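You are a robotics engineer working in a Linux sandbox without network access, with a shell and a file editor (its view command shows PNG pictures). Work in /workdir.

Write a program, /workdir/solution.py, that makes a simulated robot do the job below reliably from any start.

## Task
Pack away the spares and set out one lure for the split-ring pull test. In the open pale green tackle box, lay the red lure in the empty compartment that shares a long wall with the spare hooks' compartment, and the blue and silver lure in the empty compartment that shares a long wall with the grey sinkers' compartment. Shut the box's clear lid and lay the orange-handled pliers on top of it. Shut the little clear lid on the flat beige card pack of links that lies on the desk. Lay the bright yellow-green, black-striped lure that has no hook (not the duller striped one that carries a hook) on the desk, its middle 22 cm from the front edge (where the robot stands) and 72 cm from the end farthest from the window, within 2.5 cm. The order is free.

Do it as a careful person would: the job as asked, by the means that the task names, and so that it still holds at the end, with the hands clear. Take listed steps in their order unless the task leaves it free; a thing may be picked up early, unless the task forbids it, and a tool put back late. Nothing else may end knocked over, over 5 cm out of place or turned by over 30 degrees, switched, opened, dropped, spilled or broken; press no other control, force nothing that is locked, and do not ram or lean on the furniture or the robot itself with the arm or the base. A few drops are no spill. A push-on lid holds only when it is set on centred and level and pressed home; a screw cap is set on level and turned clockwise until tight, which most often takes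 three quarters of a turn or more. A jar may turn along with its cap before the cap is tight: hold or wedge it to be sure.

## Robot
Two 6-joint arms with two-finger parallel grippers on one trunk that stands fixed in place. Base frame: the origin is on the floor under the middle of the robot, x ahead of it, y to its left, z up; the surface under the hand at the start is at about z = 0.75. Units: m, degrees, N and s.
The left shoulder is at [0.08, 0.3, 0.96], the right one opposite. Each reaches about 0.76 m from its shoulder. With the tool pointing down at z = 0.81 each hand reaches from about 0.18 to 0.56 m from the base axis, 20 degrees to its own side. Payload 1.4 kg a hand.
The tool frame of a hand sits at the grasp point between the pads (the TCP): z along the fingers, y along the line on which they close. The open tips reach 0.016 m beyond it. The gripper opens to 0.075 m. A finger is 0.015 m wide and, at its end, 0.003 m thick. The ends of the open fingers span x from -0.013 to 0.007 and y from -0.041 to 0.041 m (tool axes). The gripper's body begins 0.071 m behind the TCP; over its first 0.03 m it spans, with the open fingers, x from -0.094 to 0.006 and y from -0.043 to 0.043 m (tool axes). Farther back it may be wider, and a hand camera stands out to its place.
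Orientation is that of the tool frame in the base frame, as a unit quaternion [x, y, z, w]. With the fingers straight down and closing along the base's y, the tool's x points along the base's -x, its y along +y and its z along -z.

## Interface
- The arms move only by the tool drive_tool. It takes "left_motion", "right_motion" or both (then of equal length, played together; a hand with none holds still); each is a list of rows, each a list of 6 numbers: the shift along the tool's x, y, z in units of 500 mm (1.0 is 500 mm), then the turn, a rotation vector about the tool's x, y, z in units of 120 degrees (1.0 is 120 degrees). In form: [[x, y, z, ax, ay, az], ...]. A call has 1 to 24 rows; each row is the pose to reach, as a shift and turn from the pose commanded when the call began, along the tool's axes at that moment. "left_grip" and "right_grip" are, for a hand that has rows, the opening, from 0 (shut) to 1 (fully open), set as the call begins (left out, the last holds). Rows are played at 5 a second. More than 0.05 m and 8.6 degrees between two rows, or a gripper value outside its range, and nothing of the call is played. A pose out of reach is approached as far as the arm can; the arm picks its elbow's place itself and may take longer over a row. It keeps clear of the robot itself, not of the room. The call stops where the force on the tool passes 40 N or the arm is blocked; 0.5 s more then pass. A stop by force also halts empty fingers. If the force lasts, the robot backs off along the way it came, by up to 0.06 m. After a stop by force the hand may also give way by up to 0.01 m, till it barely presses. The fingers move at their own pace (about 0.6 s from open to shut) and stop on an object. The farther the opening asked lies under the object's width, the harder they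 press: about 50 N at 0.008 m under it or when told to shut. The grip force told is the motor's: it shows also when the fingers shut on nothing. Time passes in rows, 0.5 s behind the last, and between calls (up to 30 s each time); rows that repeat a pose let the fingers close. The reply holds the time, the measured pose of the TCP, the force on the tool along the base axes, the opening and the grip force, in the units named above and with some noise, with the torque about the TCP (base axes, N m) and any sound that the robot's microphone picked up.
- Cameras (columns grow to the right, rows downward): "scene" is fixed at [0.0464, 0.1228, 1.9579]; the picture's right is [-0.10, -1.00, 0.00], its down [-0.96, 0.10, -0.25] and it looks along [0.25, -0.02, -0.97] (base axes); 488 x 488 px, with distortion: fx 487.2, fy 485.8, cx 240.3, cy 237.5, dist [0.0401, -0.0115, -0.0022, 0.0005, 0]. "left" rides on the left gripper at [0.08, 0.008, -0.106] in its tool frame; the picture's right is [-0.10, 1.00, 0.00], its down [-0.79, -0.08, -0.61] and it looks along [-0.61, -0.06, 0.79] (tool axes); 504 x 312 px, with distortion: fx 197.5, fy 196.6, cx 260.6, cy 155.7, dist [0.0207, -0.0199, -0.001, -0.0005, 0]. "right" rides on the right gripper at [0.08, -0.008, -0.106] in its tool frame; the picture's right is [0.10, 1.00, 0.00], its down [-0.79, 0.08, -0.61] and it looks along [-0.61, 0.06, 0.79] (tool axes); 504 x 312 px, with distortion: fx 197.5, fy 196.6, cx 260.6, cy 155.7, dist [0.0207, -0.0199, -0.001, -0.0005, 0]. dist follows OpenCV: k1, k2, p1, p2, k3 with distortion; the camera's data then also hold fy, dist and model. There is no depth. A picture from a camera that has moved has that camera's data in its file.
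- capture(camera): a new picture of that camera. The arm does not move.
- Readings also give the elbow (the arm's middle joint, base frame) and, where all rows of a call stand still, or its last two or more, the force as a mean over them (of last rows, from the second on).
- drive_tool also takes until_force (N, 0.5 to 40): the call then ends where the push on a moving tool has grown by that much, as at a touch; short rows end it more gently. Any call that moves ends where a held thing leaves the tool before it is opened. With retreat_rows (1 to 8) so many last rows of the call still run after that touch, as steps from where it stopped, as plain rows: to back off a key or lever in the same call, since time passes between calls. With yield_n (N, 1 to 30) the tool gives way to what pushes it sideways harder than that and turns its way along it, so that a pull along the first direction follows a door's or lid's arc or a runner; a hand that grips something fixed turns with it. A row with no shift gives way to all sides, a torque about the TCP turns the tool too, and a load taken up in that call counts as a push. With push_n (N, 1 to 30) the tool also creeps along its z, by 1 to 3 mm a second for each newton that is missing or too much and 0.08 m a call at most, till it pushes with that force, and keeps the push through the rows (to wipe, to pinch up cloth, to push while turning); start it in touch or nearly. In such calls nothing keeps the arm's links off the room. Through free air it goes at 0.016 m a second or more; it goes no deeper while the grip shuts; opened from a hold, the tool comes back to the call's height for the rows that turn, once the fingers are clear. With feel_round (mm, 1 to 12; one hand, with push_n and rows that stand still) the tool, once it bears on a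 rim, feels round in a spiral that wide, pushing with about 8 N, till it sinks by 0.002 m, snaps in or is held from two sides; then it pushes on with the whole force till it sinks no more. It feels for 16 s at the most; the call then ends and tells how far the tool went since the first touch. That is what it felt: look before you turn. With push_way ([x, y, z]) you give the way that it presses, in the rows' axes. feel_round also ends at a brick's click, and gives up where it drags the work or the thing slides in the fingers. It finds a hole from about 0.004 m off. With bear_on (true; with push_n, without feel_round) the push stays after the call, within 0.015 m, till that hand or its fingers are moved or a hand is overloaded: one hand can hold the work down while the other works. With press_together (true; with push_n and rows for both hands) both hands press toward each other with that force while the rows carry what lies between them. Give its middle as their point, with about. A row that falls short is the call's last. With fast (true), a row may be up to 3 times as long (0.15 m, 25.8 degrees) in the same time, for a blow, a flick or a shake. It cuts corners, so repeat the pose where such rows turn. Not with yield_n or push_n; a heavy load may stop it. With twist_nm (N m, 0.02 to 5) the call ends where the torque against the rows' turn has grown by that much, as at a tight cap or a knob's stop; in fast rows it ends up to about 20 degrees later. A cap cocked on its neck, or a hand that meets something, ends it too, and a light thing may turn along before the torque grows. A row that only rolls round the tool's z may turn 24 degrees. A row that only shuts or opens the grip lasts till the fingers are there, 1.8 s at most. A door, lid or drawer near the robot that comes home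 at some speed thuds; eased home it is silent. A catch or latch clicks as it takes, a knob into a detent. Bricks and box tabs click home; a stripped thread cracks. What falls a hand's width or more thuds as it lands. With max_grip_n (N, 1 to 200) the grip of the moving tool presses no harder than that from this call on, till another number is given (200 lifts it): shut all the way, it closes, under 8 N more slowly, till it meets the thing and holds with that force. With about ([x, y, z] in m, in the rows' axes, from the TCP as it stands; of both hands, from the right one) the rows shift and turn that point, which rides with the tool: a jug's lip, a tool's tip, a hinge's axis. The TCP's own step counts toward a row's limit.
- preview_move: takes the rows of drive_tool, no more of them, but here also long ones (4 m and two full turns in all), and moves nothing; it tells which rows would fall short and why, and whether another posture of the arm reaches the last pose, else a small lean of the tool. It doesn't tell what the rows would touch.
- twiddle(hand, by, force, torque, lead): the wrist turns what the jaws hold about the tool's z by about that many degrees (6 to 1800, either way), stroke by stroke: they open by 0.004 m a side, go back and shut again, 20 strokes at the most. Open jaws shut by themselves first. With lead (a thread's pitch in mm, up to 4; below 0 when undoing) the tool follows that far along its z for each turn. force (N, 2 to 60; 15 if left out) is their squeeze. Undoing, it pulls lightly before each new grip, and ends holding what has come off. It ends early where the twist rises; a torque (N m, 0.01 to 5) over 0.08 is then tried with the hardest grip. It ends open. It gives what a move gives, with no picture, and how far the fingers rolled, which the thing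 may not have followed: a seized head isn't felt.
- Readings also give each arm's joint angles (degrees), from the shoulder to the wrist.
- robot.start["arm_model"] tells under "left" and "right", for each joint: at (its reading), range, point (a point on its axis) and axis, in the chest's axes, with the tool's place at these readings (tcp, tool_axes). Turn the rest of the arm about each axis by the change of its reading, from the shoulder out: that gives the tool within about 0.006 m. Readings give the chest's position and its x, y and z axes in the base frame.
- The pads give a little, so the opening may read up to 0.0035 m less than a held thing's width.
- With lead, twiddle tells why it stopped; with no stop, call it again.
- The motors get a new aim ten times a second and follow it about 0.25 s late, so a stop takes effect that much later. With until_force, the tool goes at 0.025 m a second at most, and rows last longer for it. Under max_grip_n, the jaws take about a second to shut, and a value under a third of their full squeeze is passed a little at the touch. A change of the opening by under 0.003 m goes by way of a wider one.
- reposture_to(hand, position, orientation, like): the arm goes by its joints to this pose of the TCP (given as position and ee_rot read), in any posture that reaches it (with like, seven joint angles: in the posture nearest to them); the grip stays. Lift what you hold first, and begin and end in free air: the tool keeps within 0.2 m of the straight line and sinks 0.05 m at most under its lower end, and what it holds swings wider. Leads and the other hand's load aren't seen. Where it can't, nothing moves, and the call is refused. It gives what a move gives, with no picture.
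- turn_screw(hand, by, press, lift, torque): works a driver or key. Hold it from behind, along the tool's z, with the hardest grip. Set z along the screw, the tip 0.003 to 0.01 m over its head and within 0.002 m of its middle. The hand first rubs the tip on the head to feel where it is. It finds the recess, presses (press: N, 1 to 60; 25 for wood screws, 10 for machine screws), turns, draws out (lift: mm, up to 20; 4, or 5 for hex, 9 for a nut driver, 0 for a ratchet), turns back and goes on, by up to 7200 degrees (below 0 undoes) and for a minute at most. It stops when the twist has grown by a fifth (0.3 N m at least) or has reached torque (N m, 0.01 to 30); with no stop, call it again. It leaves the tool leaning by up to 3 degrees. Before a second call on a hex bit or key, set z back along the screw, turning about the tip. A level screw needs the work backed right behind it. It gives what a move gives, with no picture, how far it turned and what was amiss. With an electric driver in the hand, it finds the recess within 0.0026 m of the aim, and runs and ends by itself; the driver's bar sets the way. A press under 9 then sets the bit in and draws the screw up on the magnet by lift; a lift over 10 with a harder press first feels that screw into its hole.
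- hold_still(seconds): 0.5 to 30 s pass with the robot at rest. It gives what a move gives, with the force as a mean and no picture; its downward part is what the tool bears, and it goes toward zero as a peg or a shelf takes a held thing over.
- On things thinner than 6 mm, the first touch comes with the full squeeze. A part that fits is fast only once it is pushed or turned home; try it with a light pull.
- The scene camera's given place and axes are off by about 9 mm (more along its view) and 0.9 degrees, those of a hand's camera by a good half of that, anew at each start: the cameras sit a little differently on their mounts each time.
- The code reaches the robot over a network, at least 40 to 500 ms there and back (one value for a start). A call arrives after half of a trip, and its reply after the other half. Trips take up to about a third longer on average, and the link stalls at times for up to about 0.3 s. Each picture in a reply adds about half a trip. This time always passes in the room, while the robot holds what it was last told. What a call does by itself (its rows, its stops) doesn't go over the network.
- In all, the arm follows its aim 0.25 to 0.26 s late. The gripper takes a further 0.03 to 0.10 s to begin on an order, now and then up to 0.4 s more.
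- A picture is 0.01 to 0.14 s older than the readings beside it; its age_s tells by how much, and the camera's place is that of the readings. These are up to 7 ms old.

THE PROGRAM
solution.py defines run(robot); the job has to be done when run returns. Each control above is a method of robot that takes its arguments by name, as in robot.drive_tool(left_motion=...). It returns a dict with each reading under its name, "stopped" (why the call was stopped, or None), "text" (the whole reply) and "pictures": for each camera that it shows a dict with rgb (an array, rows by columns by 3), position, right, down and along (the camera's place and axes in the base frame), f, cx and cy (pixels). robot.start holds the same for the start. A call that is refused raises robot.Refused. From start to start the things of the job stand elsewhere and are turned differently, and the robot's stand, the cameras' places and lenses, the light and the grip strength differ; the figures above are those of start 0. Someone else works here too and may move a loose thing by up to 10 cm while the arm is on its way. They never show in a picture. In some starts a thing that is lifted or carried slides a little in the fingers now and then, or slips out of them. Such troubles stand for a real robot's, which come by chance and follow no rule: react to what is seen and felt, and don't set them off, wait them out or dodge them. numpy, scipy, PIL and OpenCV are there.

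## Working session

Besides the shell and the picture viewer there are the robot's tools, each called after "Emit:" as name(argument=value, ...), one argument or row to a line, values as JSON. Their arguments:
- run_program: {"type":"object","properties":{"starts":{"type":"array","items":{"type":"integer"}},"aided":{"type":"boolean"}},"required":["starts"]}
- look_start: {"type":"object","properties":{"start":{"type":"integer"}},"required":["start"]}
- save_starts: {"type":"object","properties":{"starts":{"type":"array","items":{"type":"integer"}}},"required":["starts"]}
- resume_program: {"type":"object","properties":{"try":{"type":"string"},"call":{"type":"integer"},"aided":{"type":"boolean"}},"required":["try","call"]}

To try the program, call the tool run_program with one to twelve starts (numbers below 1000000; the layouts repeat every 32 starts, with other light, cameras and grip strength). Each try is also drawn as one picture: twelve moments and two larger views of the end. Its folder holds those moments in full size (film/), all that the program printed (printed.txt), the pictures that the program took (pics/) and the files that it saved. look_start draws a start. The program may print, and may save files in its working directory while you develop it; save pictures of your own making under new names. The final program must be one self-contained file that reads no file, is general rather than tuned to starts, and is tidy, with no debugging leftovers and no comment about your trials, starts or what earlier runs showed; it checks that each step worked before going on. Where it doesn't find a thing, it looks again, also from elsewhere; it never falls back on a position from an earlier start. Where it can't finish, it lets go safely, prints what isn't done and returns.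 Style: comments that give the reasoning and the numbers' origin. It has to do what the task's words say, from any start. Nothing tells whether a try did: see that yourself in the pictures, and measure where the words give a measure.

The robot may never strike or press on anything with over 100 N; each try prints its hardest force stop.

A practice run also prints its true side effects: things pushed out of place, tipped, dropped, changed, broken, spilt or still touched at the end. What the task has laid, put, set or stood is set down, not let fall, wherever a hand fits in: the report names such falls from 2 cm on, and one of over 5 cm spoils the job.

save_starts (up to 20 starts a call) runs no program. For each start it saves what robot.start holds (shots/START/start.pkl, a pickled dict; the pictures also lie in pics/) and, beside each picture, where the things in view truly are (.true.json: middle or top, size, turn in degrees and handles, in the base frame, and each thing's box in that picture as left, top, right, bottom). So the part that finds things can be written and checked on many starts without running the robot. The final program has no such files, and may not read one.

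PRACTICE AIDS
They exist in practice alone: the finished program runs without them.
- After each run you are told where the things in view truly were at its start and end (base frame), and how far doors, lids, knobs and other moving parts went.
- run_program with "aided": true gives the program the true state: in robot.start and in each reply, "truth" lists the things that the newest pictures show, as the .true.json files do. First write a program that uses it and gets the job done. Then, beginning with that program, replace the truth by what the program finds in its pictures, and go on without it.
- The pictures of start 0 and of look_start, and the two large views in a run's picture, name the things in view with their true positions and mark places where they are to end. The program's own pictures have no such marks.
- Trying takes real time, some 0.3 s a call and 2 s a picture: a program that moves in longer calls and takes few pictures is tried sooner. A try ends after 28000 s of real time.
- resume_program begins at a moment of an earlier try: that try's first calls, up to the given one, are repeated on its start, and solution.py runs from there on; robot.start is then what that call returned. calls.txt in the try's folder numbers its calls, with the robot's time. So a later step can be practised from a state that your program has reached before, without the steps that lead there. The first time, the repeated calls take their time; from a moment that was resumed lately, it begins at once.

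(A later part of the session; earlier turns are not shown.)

```bash
cd /workdir && cat src/30_calibration.py src/35_things.py
```

```text
# ---------------------------------------------------------------------------------------------
# Calibration on the desk's grain
#
# The hands lie degrees from where they are read, and the scene camera a centimetre or two.
# The scene picture of the wood's grain serves as a map, each hand picture is fitted to it, and
# a Kalman filter explains the fitted poses by the errors of the joints and the cameras.
# ---------------------------------------------------------------------------------------------

MAP_CENTRE, MAP_SIZE = (0.58, 0.0, DESK_Z), (0.768, 1.44)  # all of the desk that the hands see
MAP = Sheet(MAP_CENTRE, MAP_SIZE, 0.002)                   # about the scene camera's resolution
FINE_MAP = Sheet(MAP_CENTRE, MAP_SIZE, 0.001)


def grain(view):
    """The wood's grain on MAP with unit contrast, and where it is seen."""
    size = MAP.shape[::-1]
    grey = cv2.resize(view.flatten(FINE_MAP, view.grey), size, interpolation=cv2.INTER_AREA)
    seen = view.flatten(MAP, view.wood.astype(np.float32)) > 0.99
    # Seen flatter than 27 degrees, the grain is lost in blur and sheen.
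    away = MAP.everywhere() - view.p
    seen = np.float32(seen & (np.hypot(away[..., 0], away[..., 1]) < -2 * away[..., 2]))

    def smooth(image, sigma):
        return blur(image * seen, sigma) / (blur(seen, sigma) + 1e-4)

    band = (smooth(grey, 0.9) - smooth(grey, 4)) * seen  # drops pixel noise and soft shadows
    return np.clip(band / np.sqrt(smooth(band ** 2, 8) + 1e-4), -4, 4), seen


class DeskMap:
    """The grain as the scene camera saw it."""

    def __init__(self, view):
        self.view = view
        self.redraw()

    def redraw(self):
        self.grain, self.seen = grain(self.view)

    def rough_fit(self, view, covariance):
        """Move the view to where most patches of its grain match, within 3 sigma of its pose."""
        patch, reach = 24, 30
        own, seen = grain(view)
        padded = np.pad(self.grain, reach)
        scores, centres = [], []
        for r in range(0, MAP.shape[0] - patch, 16):
            for c in range(0, MAP.shape[1] - patch, 16):
                if seen[r:r + patch, c:c + patch].mean() > 0.5:
                    around = padded[r:r + patch + 2 * reach, c:c + patch + 2 * reach]
                    score = cv2.matchTemplate(around, own[r:r + patch, c:c + patch], cv2.TM_CCORR)
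                    scores.append(np.maximum(score / patch ** 2, 0) ** 2)
                    centres.append((r + patch / 2, c + patch / 2))
        if len(scores) < 4:
            return
        scores = np.array([blur(s, 1.0) + 2 * blur(s, 3.0) for s in scores])
        root = np.linalg.cholesky(covariance)
        drift = view.drift(MAP.points(centres)) @ root / MAP.cell

        def cost(sigmas):
            shifts = np.clip(np.rint(drift @ sigmas.T).astype(int) + reach, 0, 2 * reach)
            found = scores[np.arange(len(scores))[:, None], shifts[:, 0], shifts[:, 1]]
            return 0.002 * np.sum(sigmas ** 2, 1) - found.mean(0)

        view.move(root @ search(cost, [-3] * 6, [3] * 6, 2500, 14)[0])

    def fine_fit(self, view, covariance):
        """Move the view by Lucas-Kanade steps till its grain lies on the map's. Returns the
        pose's information matrix and how the pose follows the scene camera's, or None if the
        grain does not match."""
        patch = 12
        prior, moved = np.linalg.inv(covariance), np.zeros(6)
        for _ in range(10):
            own, seen = grain(view)
            both = morph(seen * self.seen, cv2.MORPH_ERODE, 1)

            def summed(image):
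                return (image * both).reshape(MAP.shape[0] // patch, patch, -1, patch).sum((1, 3))

            used = summed(1) > 0.3 * patch ** 2
            if used.sum() < 25:
                return None
            slopes, error = np.gradient((own + self.grain) / 2, MAP.cell), own - self.grain
            match = summed(own * self.grain)[used] / np.sqrt(
                summed(own ** 2)[used] * summed(self.grain ** 2)[used] + 1e-6)
            # After the smoothing, some 15 cells share their noise.
            weight = np.clip(match - 0.3, 0, 1) / (summed(error ** 2)[used] / summed(1)[used] + 0.1) / 15
            sure = np.array([[summed(a * b)[used] * weight for a in slopes] for b in slopes]).T
            pull = np.array([summed(a * error)[used] * weight for a in slopes]).T
            points = MAP.points((np.argwhere(used) + 0.5) * patch)
            drift = view.drift(points)
            information = np.sum(transposed(drift) @ sure @ drift, 0)
            step = np.linalg.solve(information + prior,
                                   np.einsum("nia,ni->a", drift, pull) - prior @ moved)
            view.move(step)
            moved += step
            if np.abs(drift @ step).mean() < 0.00004:
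                break
        # Grain that matches correlates by 0.8 to 0.9, chance by less than 0.4.
        if np.median(match) < 0.6:
            return None
        coupling = np.sum(transposed(drift) @ sure @ self.view.drift(points), 0)
        return information, np.linalg.solve(information + prior, coupling)


def finger_tip_pixels(views, expected):
    """Where the open fingers end in the picture, or None for a tip that is not plain to see. The
    fingers stay put in the picture while the desk passes by, so the median leaves them dark on
    an even ground."""
    image = np.median([v.rgb[..., 0] / np.median(v.rgb[..., 0][v.wood]) for v in views], 0)
    tips = []
    for u, v in np.rint(expected).astype(int):
        window = blur(image[v - 45:v + 75, u - 60:u + 60], 0.8)
        dark, ground = np.percentile(window[-25:], 10), np.median(window[:45])
        _, labels, stats, _ = cv2.connectedComponentsWithStats(np.uint8(window < (dark + ground) / 2))
        finger = 1 + np.argmax(stats[1:, cv2.CC_STAT_AREA]) if len(stats) > 1 else -1
        rows, columns = np.nonzero(labels == finger)
        if dark > 0.6 * ground or len(rows) < 300 or rows.min() == 0:
            tips.append(None)
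            continue
        end = rows < rows.min() + 8
        tips.append(np.array([u - 60 + columns[end].mean(), v - 45 + rows[end].mean()])
                    if 30 < end.sum() < 150 else None)
    return tips


class Calibration:
    """The state: the scene camera's pose error, then for each arm its joints' offsets, their give
    under the hand's weight, their play, the hand camera's mounting error and the arm's height."""

    # Spreads: the task's figures for the cameras; 2 to 6 degrees at the hand, most of it from the
    # light wrist.
    SCENE = [0.008, 0.008, 0.02] + [0.7 * DEG] * 3
    ARM = np.r_[np.array([0.8, 0.8, 0.8, 3, 2, 2]) * DEG,
                np.array([0.01, 1, 1, 4, 4, 4]) * DEG,
                np.array([0.01, 0.01, 0.01, 0.4, 0.4, 0.4]) * DEG,
                [0.004] * 3, [0.4 * DEG] * 3, 0.003]
    JOINT_NOISE = 0.15 * DEG  # what backlash and friction leave unexplained in each picture

    def __init__(self, chains):
        self.chains = chains
        self.parts = {side: 6 + i * len(self.ARM) + np.arange(len(self.ARM))
                      for i, side in enumerate(chains)}
        self.x = np.zeros(6 + 2 * len(self.ARM))
        self.P = np.diag(np.r_[self.SCENE, self.ARM, self.ARM] ** 2)
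        self.map = None

    def joint_terms(self, side, q):
        """What offset, give and play are multiplied by: 1, the lever of the hand's weight about
        the joint, and the side on which that weight takes up the play."""
        p, R, points, axes = self.chains[side].forward(q)
        weight_at = p + R @ [-0.035, 0, -0.1]
        lever = np.sum(axes * np.cross(weight_at[..., None, :] - points, -UP), -1)
        return np.stack([np.ones_like(lever), lever, np.tanh(lever / 0.01)], -2)

    def joint_error(self, side, q):
        return np.sum(self.joint_terms(side, q) * self.x[self.parts[side][:18]].reshape(3, 6), -2)

    def corrected(self, side, q, p, R):
        """The true pose of something on the hand that is read at (p, R) with joint readings q."""
        read_p, read_R = self.chains[side].forward(q)[:2]
        true_p, true_R = self.chains[side].forward(q + self.joint_error(side, q))[:2]
        change = true_R @ read_R.T
        return true_p + change @ (p - read_p) + UP * self.x[self.parts[side][24]], change @ R

    def command(self, side, q):
        """The pose to ask for, so that the hand truly comes to where the chain has it at q."""
        readings = q - self.joint_error(side, q - self.joint_error(side, q))
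        p, R = self.chains[side].forward(readings)[:2]
        return p - UP * self.x[self.parts[side][24]], R

    def mounted(self, side, p, R):
        mount = self.x[self.parts[side][18:24]]
        return p + R @ mount[:3], R @ rot(mount[3:])

    def expect(self, side, q, p, R):
        """The true pose of the hand camera that is read at (p, R), its slopes against the state,
        and the covariance of what the state does not explain."""
        p, R = self.mounted(side, *self.corrected(side, q, p, R))
        _, _, points, axes = self.chains[side].forward(q)
        by_joint = np.hstack([np.cross(axes, p - points), axes]).T
        slopes = np.zeros((6, len(self.x)))
        slopes[:, self.parts[side]] = np.hstack(
            [by_joint * term for term in self.joint_terms(side, q)]
            + [np.kron(np.eye(2), R), np.eye(6)[:, 2:3]])
        noise = by_joint @ by_joint.T * self.JOINT_NOISE ** 2 + np.eye(6) * 0.0005 ** 2
        return p, R, slopes, noise

    def update(self, miss, slopes, noise):
        """A Kalman step; a reading over 3 sigma off is trusted less."""
        spread = slopes @ self.P @ slopes.T
        sigmas = np.sqrt(miss @ np.linalg.solve(spread + noise, miss) / len(miss))
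        gain = np.linalg.solve(spread + noise * max(1, sigmas / 3) ** 2, slopes @ self.P).T
        self.x += gain @ miss
        self.P -= gain @ slopes @ self.P
        self.P = (self.P + self.P.T) / 2
        self.map.view.move(gain[:6] @ miss)
        self.map.redraw()

    def locate(self, side, q, view):
        """Give a hand picture its true pose and learn from it. Where the grain does not match, the
        pose is the one that the state expects, and the answer is False."""
        read = view.p, view.R
        p, R, slopes, noise = self.expect(side, q, *read)
        view.p, view.R = p, R
        slopes[:, :6] = -np.eye(6)  # near enough, the map's errors move the view with them
        slopes[:3, 3:6] = np.cross(np.eye(3), self.map.view.p - [*p[:2], DESK_Z]).T
        covariance = slopes @ self.P @ slopes.T + noise
        fit = self.map.fine_fit(view, 9 * covariance) if np.trace(covariance[3:, 3:]) < (2 * DEG) ** 2 else None
        if fit is None:
            view.p, view.R = p, R
            self.map.rough_fit(view, covariance + 9 * noise)
            fit = self.map.fine_fit(view, 9 * covariance)
        if fit is None:
            view.p, view.R = p, R
            return False
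        information, follows = fit
        slopes[:, :6] = -follows
        before = self.x[:6].copy()
        self.update(np.r_[view.p - p, rotvec(view.R @ R.T)], slopes,
                    noise + 2 * np.linalg.inv(information + np.eye(6)))
        view.move(follows @ (self.x[:6] - before))
        return True

    def see_finger_tips(self, side, views, opening):
        """Learn the camera's mounting from where it sees the fingers end, 3 mm short of their tips."""
        tips = np.array([(0.007, sign * (opening / 2 + 0.001), 0.0126) for sign in (-1, 1)])
        p, R = (np.median(part, 0) for part in zip(*(view.mount for view in views)))
        K = views[0].K

        def pixels(points):
            at, axes = self.mounted(side, p, nearest_rotation(R))
            seen = (points - at) @ axes
            return seen, (seen / seen[:, 2:] @ K.T)[:, :2]

        for tip, found in zip(tips, finger_tip_pixels(views, pixels(tips)[1])):
            if found is not None:
                (seen,), (expected,) = pixels(tip[None])
                by_point = K[:2, :2] @ np.c_[np.eye(2), -seen[:2] / seen[2]] / seen[2]
                slopes = np.zeros((2, len(self.x)))
                slopes[:, self.parts[side][18:24]] = by_point @ np.c_[-np.eye(3), np.cross(np.eye(3), seen)]
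                self.update(found - expected, slopes, np.diag([1.0, 2.0]) ** 2)


# ---------------------------------------------------------------------------------------------
# The things of the job: their shapes and measured sizes
# ---------------------------------------------------------------------------------------------

class Placed:
    """Something that lies on a level surface; its x axis points towards yaw."""

    def __init__(self, centre, yaw):
        self.centre, self.yaw = np.array(centre, float), float(yaw)
        self.axes = turn(2, yaw)

    def at(self, x, y, z=0.0):
        return self.centre + np.stack(np.broadcast_arrays(x, y, z), -1) @ self.axes.T

    def local(self, points):
        return (points - self.centre) @ self.axes

    def lies_as(self, other, shift, swing):
        return (np.linalg.norm(self.centre - other.centre) < shift
                and abs(wrapped(self.yaw - other.yaw)) < swing)


class Kind:
    """A sort of loose thing. Its outline is given in millimetres, by half widths at stations along
    its x axis, counted from the point where it is gripped: about where it balances."""

    def __init__(self, name, colour, stations, half_widths, middle, thickness, opening, squeeze):
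        self.name, self.colour, self.squeeze = name, colour, squeeze
        self.stations, self.half_widths = np.array(stations) / 1000, np.array(half_widths) / 1000
        self.middle, self.thickness, self.opening = middle / 1000, thickness / 1000, opening / 1000
        self.length = self.stations[-1] - self.stations[0]
        self.width = 2 * self.half_width(0.0)

    def half_width(self, x):
        return np.interp(x, self.stations, self.half_widths)

    def outline(self):
        side = np.c_[self.stations, self.half_widths]
        return np.vstack([side, side[::-1] * [1, -1]])

    def spheres(self):
        radius = self.thickness / 2
        x = np.linspace(self.stations[0] + radius, self.stations[-1] - radius, 7)
        y = np.maximum(self.half_width(x) - radius, 0)
        return np.c_[np.r_[x, x], np.r_[y, -y], np.zeros(14), np.full(14, radius)]


# As measured in close pictures. Lures run from head to tail, the pliers from the handles' ends to
# the jaws. The jaws open some 12 mm wider a side than the thing, and squeeze with so many newtons.
RED = Kind("red lure", crimson, [-26, -22, -16, -9, -2, 6, 16, 26, 35.5],
           [2, 6, 9.5, 11.3, 11.8, 11, 8.3, 4.8, 1.5], 6, 11, 52, 25)
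BLUE = Kind("blue and silver lure", blue, [-28, -24, -17, -9, -2, 7, 18, 29, 39],
            [2, 6.3, 10, 11.9, 12.4, 11.6, 8.7, 5, 1.5], 7, 11, 52, 25)
LIME = Kind("yellow-green lure", lime, [-25, -21, -15, -8, -2, 8, 20, 32, 42],
            [2, 5.5, 8, 9.4, 9.7, 8.6, 5.8, 3, 1], 1, 13, 46, 25)
PLIERS = Kind("pliers", orange, [-92, -55, -20, 0, 11, 30, 65, 84],
              [25.6, 28.6, 27, 25, 23, 13, 13, 7], -3, 16, 75, 50)


class Thing(Placed):
    """A loose thing; centre is its gripping point, at half its thickness."""

    def __init__(self, kind, centre, yaw):
        super().__init__(centre, yaw)
        self.kind = kind

    def middle(self):
        return self.at(self.kind.middle, 0)

    def block(self):
        size = self.kind.length, 2 * self.kind.half_widths.max(), self.kind.thickness
        return Block(self.middle(), self.axes, size)


class Lid:
    """A lid on a hinge. The hinge runs along the x of axes; shut, the lid points along -y."""

    def __init__(self, hinge, axes, length, width, angle):
        self.hinge, self.axes, self.length, self.width, self.angle = hinge, axes, length, width, angle

    def frame(self, angle):
        return self.axes @ turn(0, -np.asarray(angle))

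    def point(self, angle, radius, aside=0.0, above=0.0):
        """A point at a radius from the hinge, aside from the lid's middle and above its outside."""
        return self.hinge + apply(self.frame(angle), np.stack(np.broadcast_arrays(aside, -radius, above), -1))

    def block(self, angle=None):
        angle = self.angle if angle is None else angle
        return Block(self.point(angle, self.length / 2), self.frame(angle), (self.width, self.length, 0.006))


class TackleBox(Placed):
    """Centre is on the desk. x runs along the hinge, y from the catch's side to the hinge's.
    A compartment is named by its signs of x and y."""

    SIZE = np.array([0.2, 0.14, 0.036])
    COMPARTMENT = np.array([0.094, 0.064])
    PITCH = np.array([0.049, 0.034])  # from the box's middle to a compartment's
    FLOOR, LID_TOP = 0.003, 0.04
    LID_LENGTH, CATCH_RADIUS, CATCH_DEPTH = 0.147, 0.1435, 0.008
    LID_STOP = 115 * DEG
    COMPARTMENTS = [(-1, -1), (1, -1), (-1, 1), (1, 1)]

    def __init__(self, centre, yaw, lid_angle):
        super().__init__(centre, yaw)
        self.lid = Lid(self.at(0, 0.071, 0.037), self.axes, self.LID_LENGTH, self.SIZE[0], lid_angle)

    def compartment(self, signs):
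        return self.at(*(self.PITCH * signs), self.FLOOR)

    def compartment_at(self, point):
        """The compartment over which a point lies, or None."""
        where = self.local(point)[:2]
        return tuple(np.where(where < 0, -1, 1)) if np.all(np.abs(where) < self.SIZE[:2] / 2) else None

    def corners(self):
        return self.at(*np.transpose(np.multiply(self.COMPARTMENTS, self.SIZE[:2] / 2)))

    def is_shut(self):
        return self.lid.angle < 10 * DEG

    def catch(self, angle):
        return self.lid.point(angle, self.CATCH_RADIUS, 0.0, -self.CATCH_DEPTH)

    def body(self, into=None):
        hollow = None
        if into is not None:
            hollow = Block(self.compartment(into), self.axes, (*self.COMPARTMENT, 1.0))
        return Block(self.at(0, 0, 0), self.axes, self.SIZE * [1, 1, 2], hollow)

    def blocks(self, into=None):
        catch = Block(self.catch(self.lid.angle), self.lid.frame(self.lid.angle), (0.03, 0.008, 0.02))
        return [self.body(into), self.lid.block(), catch]


class LinkPack(Placed):
    """Centre is on the desk. y runs from the blister's end of the card to the printed end."""

    SIZE = np.array([0.064, 0.118, 0.009])
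    OPEN = 115 * DEG  # the clear lid hardly shows; it stands about upright, and is sought from here

    def __init__(self, centre, yaw, lid_angle):
        super().__init__(centre, yaw)
        self.lid = Lid(self.at(-0.003, -0.014, 0.01), self.axes, 0.043, 0.05, lid_angle)

    def body(self):
        return Block(self.at(0, 0, 0), self.axes, self.SIZE * [1, 1, 2])

    def corners(self):
        return self.at(*np.transpose(rectangle((-1, 1), (-1, 1)) * self.SIZE[:2] / 2))

    def blocks(self):
        return [self.body(), self.lid.block(), self.lid.block(min(self.lid.angle, 90 * DEG))]
```

```bash
cd /workdir && cat src/40_finding.py
```

```text
# ---------------------------------------------------------------------------------------------
# Finding the things in a picture
# ---------------------------------------------------------------------------------------------

def band(outline, low, high, step, z=0.0):
    """Grid points from low to high inside an outline's edge (below 0: outside it)."""
    middle, half = (outline.max(0) + outline.min(0)) / 2, np.ptp(outline, axis=0) / 2 - min(low, 0)
    xs, ys = (m + step * (np.arange(-n, n) + 0.5) for m, n in zip(middle, np.ceil(half / step)))
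    in_mm = np.float32(1000 * outline)
    return np.array([(x, y, z) for x in xs for y in ys
                     if low <= cv2.pointPolygonTest(in_mm, (1000 * x, 1000 * y), True) / 1000 < high])


def rectangle(x, y):
    return np.array([(x[0], y[0]), (x[1], y[0]), (x[1], y[1]), (x[0], y[1])])


def surest(fits, count):
    return sorted(fits, key=lambda fit: -fit[0])[:count]


class Pattern:
    """How a thing looks: groups (colour, weight, points in its frame). A weight is above 0 where
    the thing has that colour and below 0 where it has not, so that a perfect match scores 1.
    With a signature, a fifth of the first group's points must show that colour too."""

    def __init__(self, *groups, signature=None):
        self.groups = [(colour, weight, np.float32(np.c_[points, np.ones(len(points))].T))
                       for colour, weight, points in groups]
        self.signature = signature

    def score(self, view, centres, axes, thinning=1):
        """The scores of a stack of poses. Points out of sight have no say, up to 40 % of them."""
        cameras = np.float32(view.K @ view.R.T @ np.dstack([axes, centres - view.p]))

        def share(colour, points):
            u, v, depth = np.moveaxis(cameras @ points[:, ::thinning], 1, 0)
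            depth = np.maximum(depth, 1e-3)
            has, seen = (cv2.remap(view.paint(c), u / depth, v / depth, cv2.INTER_LINEAR).mean(1)
                         for c in (colour, anything))
            return has / np.maximum(seen, 0.6)

        total = sum(weight * share(colour, points) for colour, weight, points in self.groups)
        if self.signature:
            total = total * ramp(share(self.signature, self.groups[0][2]), 0.0, 0.2)
        return total

    def fit(self, view, near, reach, swing, thinning=1):
        """The best pose on near's level, within reach and swing of it: (score, Placed)."""
        def cost(changes):
            poses = near.centre + changes * [1, 1, 0], turn(2, near.yaw + changes[:, 2])
            # The small first term decides where the picture leaves the pose open.
            return 0.005 * np.sum((changes / limit) ** 2, 1) - self.score(view, *poses, thinning)

        limit = np.array([reach, reach, swing])
        best, least = search(cost, -limit, limit, 80, 7, [np.zeros(3)])
        return -least, Placed(near.centre + best * [1, 1, 0], near.yaw + best[2])

    def find(self, view, spots, reach, last=None):
        """The best pose near any of the spots, turned any way, or None. A part of a thing may fit
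        in more than one way, so the pose near the last known one has a head start."""
        rough = [self.fit(view, Placed(spot, yaw), reach, 50 * DEG, 3)
                 for spot in spots for yaw in np.arange(4) * 90 * DEG]
        fits = [self.fit(view, pose, reach / 4, 10 * DEG) for _, pose in surest(rough, 3)]
        if last is not None:
            score, pose = self.fit(view, last, 0.008, 4 * DEG)
            fits = [(other - 0.05, elsewhere) for other, elsewhere in fits] + [(score, pose)]
        # The things score 0.6 to 0.95 and the desk's clutter under 0.45.
        return surest(fits + [(0.5, None)], 1)[0][1]


def lure_pattern(kind):
    return Pattern((foreign, 1, band(kind.outline(), 0, 1, 0.002)),
                   (foreign, -1, band(kind.outline(), -0.006, 0, 0.002)), signature=kind.colour)


def pliers_pattern():
    # A handle is 13 mm thick and bows in towards the head.
    x, y = np.array([-0.091, -0.055, -0.02, 0.01]), np.array([0.0195, 0.0215, 0.0195, 0.0155])
    handle = np.r_[np.c_[x, y + 0.0065], np.c_[x, y - 0.0065][::-1]]
    handles, beside = (np.vstack([band(handle * [1, side], *span, 0.0035) for side in (-1, 1)])
                       for span in ((0, 1), (-0.007, 0)))
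    head = rectangle((0.028, 0.082), (-0.011, 0.011))
    return Pattern((orange, 0.65, handles), (orange, -0.65, beside),
                   (steel, 0.35, band(head, 0, 1, 0.003)), (steel, -0.35, band(head, -0.009, -0.002, 0.003)))


def box_pattern():
    # The clear walls hardly show; the opaque floor, 195 by 135 mm, does.
    floor, z = rectangle((-0.0975, 0.0975), (-0.0675, 0.0675)), TackleBox.FLOOR
    return Pattern((green, 0.3, band(floor, 0, 1, 0.015, z)), (green, 0.7, band(floor, 0, 0.008, 0.004, z)),
                   (green, -0.7, band(floor, -0.008, 0, 0.004, z)))


def pack_pattern():
    # The stripe along one long edge tells which end is which.
    card, stripe, both = (rectangle(x, (-0.059, 0.059)) for x in ((-0.032, 0.026), (0.026, 0.032), (-0.032, 0.032)))
    return Pattern((purple, 0.35, band(stripe, 0, 1, 0.003)), (pale, 0.65, band(card, 0, 0.006, 0.003)),
                   (pale, -0.65, band(both, -0.006, 0, 0.003)), signature=purple)


PATTERNS = {RED: lure_pattern(RED), BLUE: lure_pattern(BLUE), LIME: lure_pattern(LIME), PLIERS: pliers_pattern()}
BOX_PATTERN, PACK_PATTERN = box_pattern(), pack_pattern()


def spots(view, colour, level, size, least):
    """Up to three places in the arms' reach where patches of this size are richest in a colour."""
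    sheet = Sheet((0.46, 0.0, level), (0.52, 1.2), 0.002)
    share = blur(view.flatten(sheet, view.paint(colour)), size / 2 / sheet.cell)
    found = []
    while len(found) < 3 and share.max() > least:
        row, column = np.unravel_index(share.argmax(), share.shape)
        found.append(sheet.points([row, column]))
        cv2.circle(share, (int(column), int(row)), int(min(4 * size, 0.08) / sheet.cell), 0, -1)
    return found


def find_thing(view, kind, surface):
    places = spots(view, kind.colour, surface + kind.thickness / 2, 0.03 if kind is PLIERS else 0.008, 0.08)
    pose = PATTERNS[kind].find(view, places, kind.length / 3)
    return pose and Thing(kind, pose.centre, pose.yaw)


def find_pack(view, last=None):
    pose = PACK_PATTERN.find(view, spots(view, purple, DESK_Z, 0.04, 0.02), 0.05, last)
    return pose and LinkPack(pose.centre, pose.yaw, LinkPack.OPEN if last is None else last.lid.angle)


def find_box(view, last=None):
    """The pose of the box's floor, which looks the same either way round."""
    return BOX_PATTERN.find(view, spots(view, green, DESK_Z, 0.08, 0.4), 0.04, last)


def lid_angle(view, box):
    """The angle at which the green catch shows with nothing green beside it, or None."""
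    angles = np.arange(0, TackleBox.LID_STOP + DEG / 2, DEG)
    section = [(0.144, -0.012), (0.144, -0.008), (0.144, -0.004), (0.144, 0.0), (0.147, 0.0)]

    def share(image, asides):
        aside, radius, above = np.array([(a, *point) for a in asides for point in section]).T
        return view.sample(image, box.lid.point(angles[:, None], radius, aside, above)).mean(1)

    other = view.paint(anything) - view.paint(green)
    score = (share(view.paint(green), np.linspace(-0.01, 0.01, 5)) - 1
             + np.minimum(share(other, [-0.028, -0.022]), share(other, [0.022, 0.028])))
    return angles[score > score.max() - 0.05].mean() if score.max() > 0.6 else None


def contents(view, box, signs):
    """What a compartment holds: "sinkers", "hooks" or "nothing"; None if it is not in view. Three
    sinkers darken some 300 square millimetres of the floor with blots wider than 6 mm, two hooks
    some 150 with thinner lines, and shadows 20 at most."""
    sheet = Sheet(box.compartment(signs), TackleBox.COMPARTMENT - 0.008, 0.001, box.yaw)
    seen = view.flatten(sheet, view.paint(anything))
    if seen.mean() < 0.85:
        return None
    grey = view.flatten(sheet, view.grey)
    thin, any_width = (cv2.morphologyEx(grey, cv2.MORPH_BLACKHAT, disc(radius)) * seen for radius in (3, 10))
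    if ramp(any_width - thin, 0.2, 0.4).sum() > 110:
        return "sinkers"
    return "hooks" if ramp(thin, 0.1, 0.3).sum() > 60 else "nothing"


def find_edge(view, start, along, inward, length, reach):
    """A straight edge of the desk, as wood beside something darker, within reach of the line that
    leaves start along along: (a point on it, the way into the desk) or None."""
    steps = np.linspace(0, length, 60)[:, None]

    def lines(choices):
        shift, slant = np.transpose(choices)
        return start + shift[:, None] * inward, apply(turn(2, slant), along), apply(turn(2, slant), inward)

    def cost(choices):
        point, way, into = (part[:, None] for part in lines(choices))
        contrasts = []
        for depth in (0.002, 0.005, 0.012):
            inner, outer = (point + steps * way + side * depth * into for side in (1, -1))
            step = ramp(view.sample(view.grey, inner) - view.sample(view.grey, outer), 0.0, 0.7)
            contrasts.append(step * view.sample(view.paint(wooden), inner) * view.sample(view.paint(anything), outer))
        return -np.mean(contrasts, (0, 2))

    parallel = np.outer(np.arange(-reach, reach, 0.003), [1, 0])
    best, least = search(cost, [-reach, -4 * DEG], [reach, 4 * DEG], 150, 10, [parallel])
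    point, _, into = lines([best])
    return (point[0], into[0]) if least < -0.45 else None  # the grain's streaks reach -0.3
```

```bash
cd /workdir && cat src/50_planning.py src/55_grasps.py
```

```text
# ---------------------------------------------------------------------------------------------
# Room to move
# ---------------------------------------------------------------------------------------------

def finger_corners(opening, side, z):
    """The corners of a finger's cross-sections at z (tool frame). The task gives the fingers' ends;
    the taper is as the hand cameras show it."""
    z = np.asarray(z, float)
    back = np.interp(-z, [-TIP_Z, 0.0, 0.042, 0.06], [-0.008, -0.016, -0.057, -0.07])
    thick = np.interp(-z, [-TIP_Z, 0.012, 0.056], [0.003, 0.007, 0.025])
    return np.array([np.stack([x + 0 * z, side * (opening / 2 + t + 0 * z), z], -1)
                     for t in (thick, 0) for x in (0.007, back)])


def hand_spheres(opening, spacing):
    """The hand as spheres (x, y, z, radius) in the tool's frame: fingers, rail, motors, camera."""
    spheres = []
    for side in (-1, 1):
        front, back = finger_corners(opening, side, np.arange(TIP_Z, -0.072, -spacing))[:2]
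        spheres += [(*point, 0.0) for point in np.vstack([front, back, (front + back) / 2])]
    spheres += [(x, y, -0.086, 0.016) for x in np.linspace(-0.082, -0.006, 4)
                for y in np.linspace(-0.032, 0.032, 4)]
    spheres += [(-0.044, 0, z, 0.032) for z in (-0.12, -0.15, -0.18, -0.21)]
    spheres += [(x, 0, -0.108, 0.01) for x in np.linspace(-0.005, 0.055, 4)]
    return np.array(spheres + [(0.083, 0, -0.108, 0.019)])


def arm_spheres(chain, q, on_hand):
    """Centres and radii of the spheres on the hand, the wrist and the forearm in postures q."""
    p, R, points, axes = chain.forward(q)
    centres = [p[..., None, :] + on_hand[:, :3] @ transposed(R)]
    # The wrist's middle motor, 64 mm thick, stands out 0.1 m from the hand's axis, away from the
    # shoulder. It is level with the top of the open lid when the fingers are down in the box.
    crossing = p + R @ [-0.044, 0, -0.167]
    out = axes[..., 4, :] * np.sign(chain.axes[4, 0])
    frame = np.stack([out, axes[..., 3, :], np.cross(out, axes[..., 3, :])], -2)
    motor = np.array([(along, 0.022 * np.cos(a), 0.022 * np.sin(a))
                      for along in (0.05, 0.07, 0.092) for a in np.arange(8) * np.pi / 4])
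    centres.append(crossing[..., None, :] + motor @ frame)
    share = np.linspace(0, 0.6, 4)[:, None]
    centres.append(points[..., 3:4, :] * (1 - share) + points[..., 2:3, :] * share)
    radii = np.r_[on_hand[:, 3], np.full(len(motor), 0.013), np.full(len(share), 0.04)]
    return np.concatenate(centres, -2).astype(np.float32), radii.astype(np.float32)


class Block:
    """A cuboid in the way, with a cuboid hollow in it (a Block too) if one is given."""

    def __init__(self, centre, axes, size, hollow=None):
        self.centre, self.axes = np.float32(centre), np.float32(axes)
        self.half, self.hollow = np.float32(size) / 2, hollow

    def distance(self, points):
        x, y, z = np.moveaxis(np.abs((points - self.centre) @ self.axes) - self.half, -1, 0)
        outside = np.sqrt(np.maximum(x, 0) ** 2 + np.maximum(y, 0) ** 2 + np.maximum(z, 0) ** 2)
        own = outside + np.minimum(np.maximum(np.maximum(x, y), z), 0)
        return own if self.hollow is None else np.maximum(own, -self.hollow.distance(points))


def clearance(chain, q, on_hand, blocks, floor=DESK_Z):
    """The least gap between the arm and the blocks or the floor level. Towards the wrist a few
    millimetres are taken off, as the hand's tilt is less sure than its fingertips' place."""
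    centres, radii = arm_spheres(chain, q, on_hand)
    gaps = centres[..., 2] - np.float32(floor)
    for block in blocks:
        gaps = np.minimum(gaps, block.distance(centres))
    return np.min(gaps - radii - np.float32(0.004) * (radii > 0.009), -1)


def short_of(gap, wanted):
    """A cost: 0 with the wanted gap or more, 1 with none, and rising further from there."""
    lack = np.clip(1 - gap / wanted, 0, None)
    return np.where(lack < 1, lack ** 2, 2 * lack - 1)


def find_route(chain, start, end, on_hand, blocks, floor, margin, keep_low):
    """Postures from start to end that keep the margin from the blocks, or as much of it as the
    two ends have. The route is a straight line in joint space, bent by two Bezier handles."""
    t = np.linspace(0, 1, 36)[:, None]
    bends = np.hstack([3 * t * (1 - t) ** 2, 3 * t ** 2 * (1 - t)])
    # Swing; shoulder and elbow, each with the wrist keeping the hand's pitch; the pitch itself.
    ways = np.array([[1, 0, 0, 0, 0, 0], [0, 1, 0, -1, 0, 0], [0, 0, 1, -1, 0, 0], [0, 0, 0, 1, 0, 0]])
    low, high = (f([start, end, limit], 0) for f, limit in ((np.min, chain.low), (np.max, chain.high)))
    at_ends = clearance(chain, np.array([start, end]), on_hand, blocks, floor)

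    def postures(handles):
        return np.clip(start + t * (end - start) + bends @ handles.reshape(-1, 2, 4) @ ways, low, high)

    def judge(handles):
        q = postures(handles)
        p = chain.forward(q)[0]
        way = np.cumsum(np.linalg.norm(np.diff(p, axis=1, prepend=p[:, :1]), axis=-1), 1)
        wanted = np.minimum(margin, np.minimum(at_ends[0] + 0.15 * way,
                                               at_ends[1] + 0.15 * (way[:, -1:] - way)) - 0.002)
        lack = np.maximum(wanted - clearance(chain, q, on_hand, blocks, floor), 0)
        # The trunk and the arms' beam fill the room behind x = 0.12.
        lack += np.maximum(min(0.2, p[0, 0, 0], p[0, -1, 0]) - 0.03 - p[..., 0], 0)
        effort = way[:, -1] + 0.1 * np.abs(np.diff(q, axis=1)).sum((1, 2))
        height = 5 * p[..., 2].mean(1) if keep_low else 0
        return lack.max(1), effort + height + 40 * lack.max(1) + 100 * lack.mean(1)

    handles = np.zeros(8)
    if judge(handles)[0][0] > 0:
        limit = np.tile([0.7, 1.0, 1.2, 0.7], 2)
        lifts = np.outer([0, 0.15, 0.3, 0.5, 0.8], [0, -0.7, -0.3, -0.2] * 2)
        for count, rounds in ((50, 10), (150, 16)):
            handles = search(lambda h: judge(h)[1], -limit, limit, count, rounds, [lifts, handles])[0]
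            if judge(handles)[0][0] < 0.003:
                break
        if judge(handles)[0][0] > 0.6 * margin:
            raise Trouble("no free route for the hand")
    return postures(handles)[0]


# ---------------------------------------------------------------------------------------------
# Choosing how to take a thing and how to lay it down
# ---------------------------------------------------------------------------------------------

HOVER = 0.055    # above the work: clears the box's 36 mm walls, and the camera sees between the fingers
RELEASE = 0.007  # the jaws open this much wider than a thing to let go of it in a narrow place
LOW_FLOOR = DESK_Z - 0.03  # for clearance where the fingertips are meant to touch the desk


class Site(Placed):
    """A place to lay a thing: the point for its middle on the surface, the way its length should
    run, and by how much the point (along and across) and the way may be missed."""

    def __init__(self, point, yaw, shift, swing, blocks):
        super().__init__(point, yaw)
        self.shift, self.swing, self.blocks = shift, swing, blocks


class Stroke:
    """A straight way down to the work pose (p, R) from the hover, HOVER higher along rise; or a
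    stack of them."""

    def __init__(self, chain, p, R, slant):
        self.p, self.R = p, R
        rise = UP - np.asarray(slant)[..., None] * (UP + R[..., 2])
        self.rise = rise / rise[..., 2:]
        self.q, miss = chain.inverse(p, R)
        self.hover, hover_miss = chain.inverse(p + HOVER * self.rise, R, self.q)
        self.chain = chain
        self.reach_cost = (1000 * np.maximum(np.maximum(miss, hover_miss) - 0.0005, 0)
                           + 0.5 * (chain.strain(self.q) + chain.strain(self.hover)))

    def gap(self, on_hand, blocks):
        share = np.array([0, 0.3, 0.6, 1])[:, None]
        q = self.q[..., None, :] * (1 - share) + self.hover[..., None, :] * share
        return clearance(self.chain, q, on_hand, blocks, LOW_FLOOR).min(-1)


def lowest(R, spheres):
    """How far the lowest of these tool-frame spheres lies above the TCP."""
    return np.min(apply(spheres[..., :3], R[..., 2, :]) - spheres[..., 3], -1)


def finger_ends(opening):
    corners = np.vstack([finger_corners(opening, side, TIP_Z) for side in (-1, 1)])
    return np.c_[corners, np.zeros(8)]


def grasp_stroke(chain, thing, opening, way, pitch, roll, aside):
    """The jaws across the thing, their tips just down to the surface under it. A way below 0 takes
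    it the other way round."""
    R = tool_axes(thing.yaw + np.pi * (way < 0), pitch, roll)
    z = thing.centre[2] - thing.kind.thickness / 2 - lowest(R, finger_ends(opening))
    p = thing.at(0, aside) + R[..., 2] * ((z - thing.centre[2]) / R[..., 2, 2])[..., None]
    return Stroke(chain, p, R, np.ones_like(z))


class Hold:
    """A thing in a hand at (p, R), or a stack of such: its centre and axes in the tool's frame once
    the jaws have centred it, and their opening."""

    def __init__(self, thing, p, R, opening):
        self.kind, self.opening = thing.kind, opening
        self.centre = apply(transposed(R), thing.centre - p) * [1, 0, 1]
        along = apply(transposed(R), thing.axes[:, 0]) * [1, 0, 1]
        along /= np.linalg.norm(along, axis=-1, keepdims=True)
        across = np.sign(along[..., :1]) * [0, -1.0, 0]
        self.axes = np.stack([along, across, np.cross(along, across)], -1)

    def spheres(self):
        own = self.kind.spheres()
        moved = self.centre[..., None, :] + own[:, :3] @ transposed(self.axes)
        return np.concatenate([moved, np.broadcast_to(own[:, 3:], moved.shape[:-1] + (1,))], -1)


def laying_stroke(chain, hold, site, way, swing, pitch, roll, along, across, slant):
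    """The held thing over the site, so low that it or a fingertip touches."""
    R = tool_axes(site.yaw + swing + np.pi * (way < 0), pitch, roll)
    middle = apply(R, hold.centre + hold.kind.middle * hold.axes[..., 0])
    p = site.at(along, across) - middle
    p[..., 2] = site.centre[2] - np.minimum(lowest(R, hold.spheres()), lowest(R, finger_ends(hold.opening)))
    return Stroke(chain, p, R, slant)


# The costs below are scaled alike: under 1 is easy, 4 means no room to spare, and each millimetre
# out of reach adds 1.
EASY, DOABLE, HOPELESS = 1.0, 3.5, 8.0


def grasp_cost(stroke, opening, blocks, pitch, roll):
    # A roll leaves one fingertip higher than the other on a thing only 11 mm thick.
    return (stroke.reach_cost + 4 * short_of(stroke.gap(hand_spheres(opening, 0.008), blocks), 0.008)
            + 0.3 * (pitch / (25 * DEG)) ** 2 + 0.5 * (roll / (7 * DEG)) ** 2)


def laying_cost(stroke, hold, site, swing, pitch, roll, along, across):
    gap = stroke.gap(hand_spheres(hold.opening + RELEASE, 0.005), site.blocks)
    spheres = hold.spheres()
    for height in (0.0, 0.02):
        centres = (stroke.p + height * stroke.rise)[..., None, :] + spheres[..., :3] @ transposed(stroke.R)
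        for block in site.blocks:
            gap = np.minimum(gap, np.min(block.distance(centres) - spheres[..., 3], -1))
    # What is let go at a slope drops by that slope times half its length or width.
    slopes = np.abs(stroke.R @ hold.axes)[..., 2, :]
    drop = slopes[..., 0] * hold.kind.length / 2 + slopes[..., 1] * hold.kind.width / 2
    return (stroke.reach_cost + 4 * short_of(gap, 0.007) + 0.5 * (drop / 0.006) ** 2
            + 0.2 * (pitch / (25 * DEG)) ** 2 + 0.2 * (swing / site.swing) ** 2
            + 0.1 * ((along / site.shift[0]) ** 2 + (across / site.shift[1]) ** 2))


PITCH_RANGE = -20 * DEG, 30 * DEG  # beyond these the camera or the gripper's body nears the desk


def laying_bounds(site):
    high = np.array([1, site.swing, PITCH_RANGE[1], 25 * DEG, *site.shift, 1])
    return np.r_[-high[:2], PITCH_RANGE[0], -high[3:6], 0], high


def plan_grasp(chain, thing, blocks, site):
    """The grasp that serves best both for taking the thing and for laying it on the site with the
    same arm: (cost, grasp_stroke's last five arguments). Where room is short, the jaws open just
    wide enough to pass a lure's eyelets, and may come down a little aside."""
    kind = thing.kind

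    def plan(opening, aside):
        def cost(choices):
            grasp, laying = choices.T[:4], choices.T[4:]
            stroke = grasp_stroke(chain, thing, opening, *grasp)
            hold = Hold(thing, stroke.p, stroke.R, kind.width)
            return (grasp_cost(stroke, opening, blocks, *grasp[1:3]) + 0.3 * (grasp[3] / 0.004) ** 2
                    + laying_cost(laying_stroke(chain, hold, site, *laying), hold, site, *laying[1:6]))

        low, high = laying_bounds(site)
        best, least = search(cost, [-1, PITCH_RANGE[0], -10 * DEG, -aside, *low],
                             [1, PITCH_RANGE[1], 10 * DEG, aside, *high], 150, 10)
        return least, (opening, *best[:4])

    wide = plan(kind.opening, 0.0)
    around = thing.at(0, np.array([-0.5, 0.5]) * kind.opening)
    if wide[0] < EASY or min(block.distance(around).min() for block in blocks) > 0.015:
        return wide
    cost, grasp = plan(kind.width + 0.014, 0.004)
    return min(wide, (cost + 0.7, grasp))


def plan_laying(chain, hold, site):
    """How to lay the held thing on the site: (cost, laying_stroke's last seven arguments)."""
    def cost(choices):
        return laying_cost(laying_stroke(chain, hold, site, *choices.T), hold, site, *choices.T[1:6])

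    return search(cost, *laying_bounds(site), 150, 12)[::-1]


class Push:
    """A shut fingertip's way along a lid's arc to the angle end, or a stack of such ways. It starts
    STANDOFF away from the lid. The hand's tilt changes evenly from its first to its last."""

    STANDOFF, STEPS = 0.018, 9

    def __init__(self, chain, lid, end, overlap, choices):
        yaw, pitch, roll, last_pitch, last_roll, aside = np.asarray(choices).T[..., None]
        share = np.linspace(0, 1, self.STEPS - 1)[[0, *range(self.STEPS - 1)]]
        self.angles = lid.angle + share * (end - lid.angle)
        side = np.sign(lid.angle - end)  # from outside to shut it, from inside to open it
        away = side * lid.frame(self.angles)[..., 2]
        self.R = tool_axes(yaw, pitch + share * (last_pitch - pitch), roll + share * (last_roll - roll))
        # Of the finger's points that are not beyond the lid's edge, the nearest is to touch the lid.
        radius = lid.length - overlap[0] - share * (overlap[1] - overlap[0])
        p = lid.point(self.angles, radius, aside) - TIP_Z * self.R[..., 2]
        finger = np.vstack([finger_corners(0.0, s, np.arange(TIP_Z, -0.06, -0.006))[:2] for s in (-1, 1)])
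        points = (p - lid.hinge)[..., None, :] + finger.reshape(-1, 3) @ transposed(self.R)
        _, inward, above = np.moveaxis(points @ lid.frame(self.angles), -1, 0)
        gap = np.min(np.where(-inward < lid.length + 0.002, side * above, 1), -1)
        self.p = p + away * (0.002 - gap + self.STANDOFF * (np.arange(self.STEPS) == 0))[..., None]
        self.q, self.miss = chain.inverse(self.p, self.R)


def plan_push(chain, lid, end, overlap, blocks):
    """The best Push of this lid for one arm: (cost, Push)."""
    hand = hand_spheres(0.0, 0.008)
    upper_hand = hand[hand[:, 2] < -0.045]

    def cost(choices):
        push = Push(chain, lid, end, overlap, choices)
        gap = clearance(chain, push.q[:, 0], hand, [lid.block(), *blocks]) + 0.002
        for step in (1, 3, 5, 8):
            moved = [lid.block(push.angles[step]), *blocks]
            gap = np.minimum(gap, clearance(chain, push.q[:, step], upper_hand, moved))
        return (1000 * np.maximum(push.miss.max(1) - 0.0005, 0) + 0.5 * chain.strain(push.q).max(1)
                + 4 * short_of(gap, 0.012) + 10 * (np.abs(np.diff(push.q, axis=1)).max((1, 2)) > 0.7)
                + np.sum((choices[:, 1:] / [70 * DEG, 50 * DEG, 35 * DEG, 25 * DEG, 0.4 * lid.width]) ** 2, 1))

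    high = [np.pi, 55 * DEG, 35 * DEG, PITCH_RANGE[1], 25 * DEG, 0.25 * lid.width]
    low = [-np.pi, PITCH_RANGE[0], -35 * DEG, PITCH_RANGE[0], -25 * DEG, -0.25 * lid.width]
    best, least = search(cost, low, high, 80, 8)
    return least, Push(chain, lid, end, overlap, best)


def plan_look(chain, now, points, height, on_hand, blocks, tried):
    """A posture that shows the points from about this height, as nearly from above as the arm can
    and not from the camera places tried before: (cost, posture)."""
    camera = np.array([0.08, 0.0, -0.106])  # in the tool's frame, from the task
    middle = points.mean(0)

    def solve(choices):
        yaw, pitch, roll, ahead, aside, rise = choices.T
        R = tool_axes(yaw, pitch, roll)
        ray = apply(R, np.stack([-np.tan(ahead), np.tan(aside), np.ones_like(ahead)], -1))
        at = middle + ray * ((height + rise) / np.minimum(ray[:, 2], -0.1))[:, None]
        return (*chain.inverse(at - apply(R, camera), R), at, R)

    def cost(choices):
        q, miss, at, R = solve(choices)
        # The picture starts at the tool's z and spans 50 degrees a side; the fingers fill its
        # middle from 30 degrees on.
        x, y, z = np.moveaxis((points - at[:, None]) @ R, -1, 0)
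        ahead, aside = np.arctan2(-x, z), np.abs(np.arctan2(y, np.hypot(x, z)))
        hidden = np.max([5 * DEG - ahead, aside - 42 * DEG,
                         ahead - 28 * DEG - 1.5 * np.maximum(aside - 22 * DEG, 0), 0 * ahead], 0)
        slant = np.arctan2(np.hypot(*(at - middle).T[:2]), at[:, 2] - middle[2])
        repeats = sum(3 * short_of(np.linalg.norm(at - place, axis=1), 0.12) for place in tried)
        gap = clearance(chain, q, on_hand, blocks, DESK_Z + 0.02)
        return (1000 * np.maximum(miss - 0.0005, 0) + 0.5 * chain.strain(q) + 6 * short_of(gap, 0.035)
                + hidden.mean(1) / (3 * DEG) + (slant / (25 * DEG)) ** 2 + repeats
                + 0.03 * np.sum((q - now) ** 2, 1)
                + np.sum((choices[:, [1, 2, 5]] / [60 * DEG, 40 * DEG, 0.08]) ** 2, 1))

    best, least = search(cost, [-np.pi, -30 * DEG, -25 * DEG, 10 * DEG, -30 * DEG, -0.03],
                         [np.pi, 35 * DEG, 25 * DEG, 30 * DEG, 30 * DEG, 0.1], 120, 8)
    return least, solve(best[None])[0][0]
```

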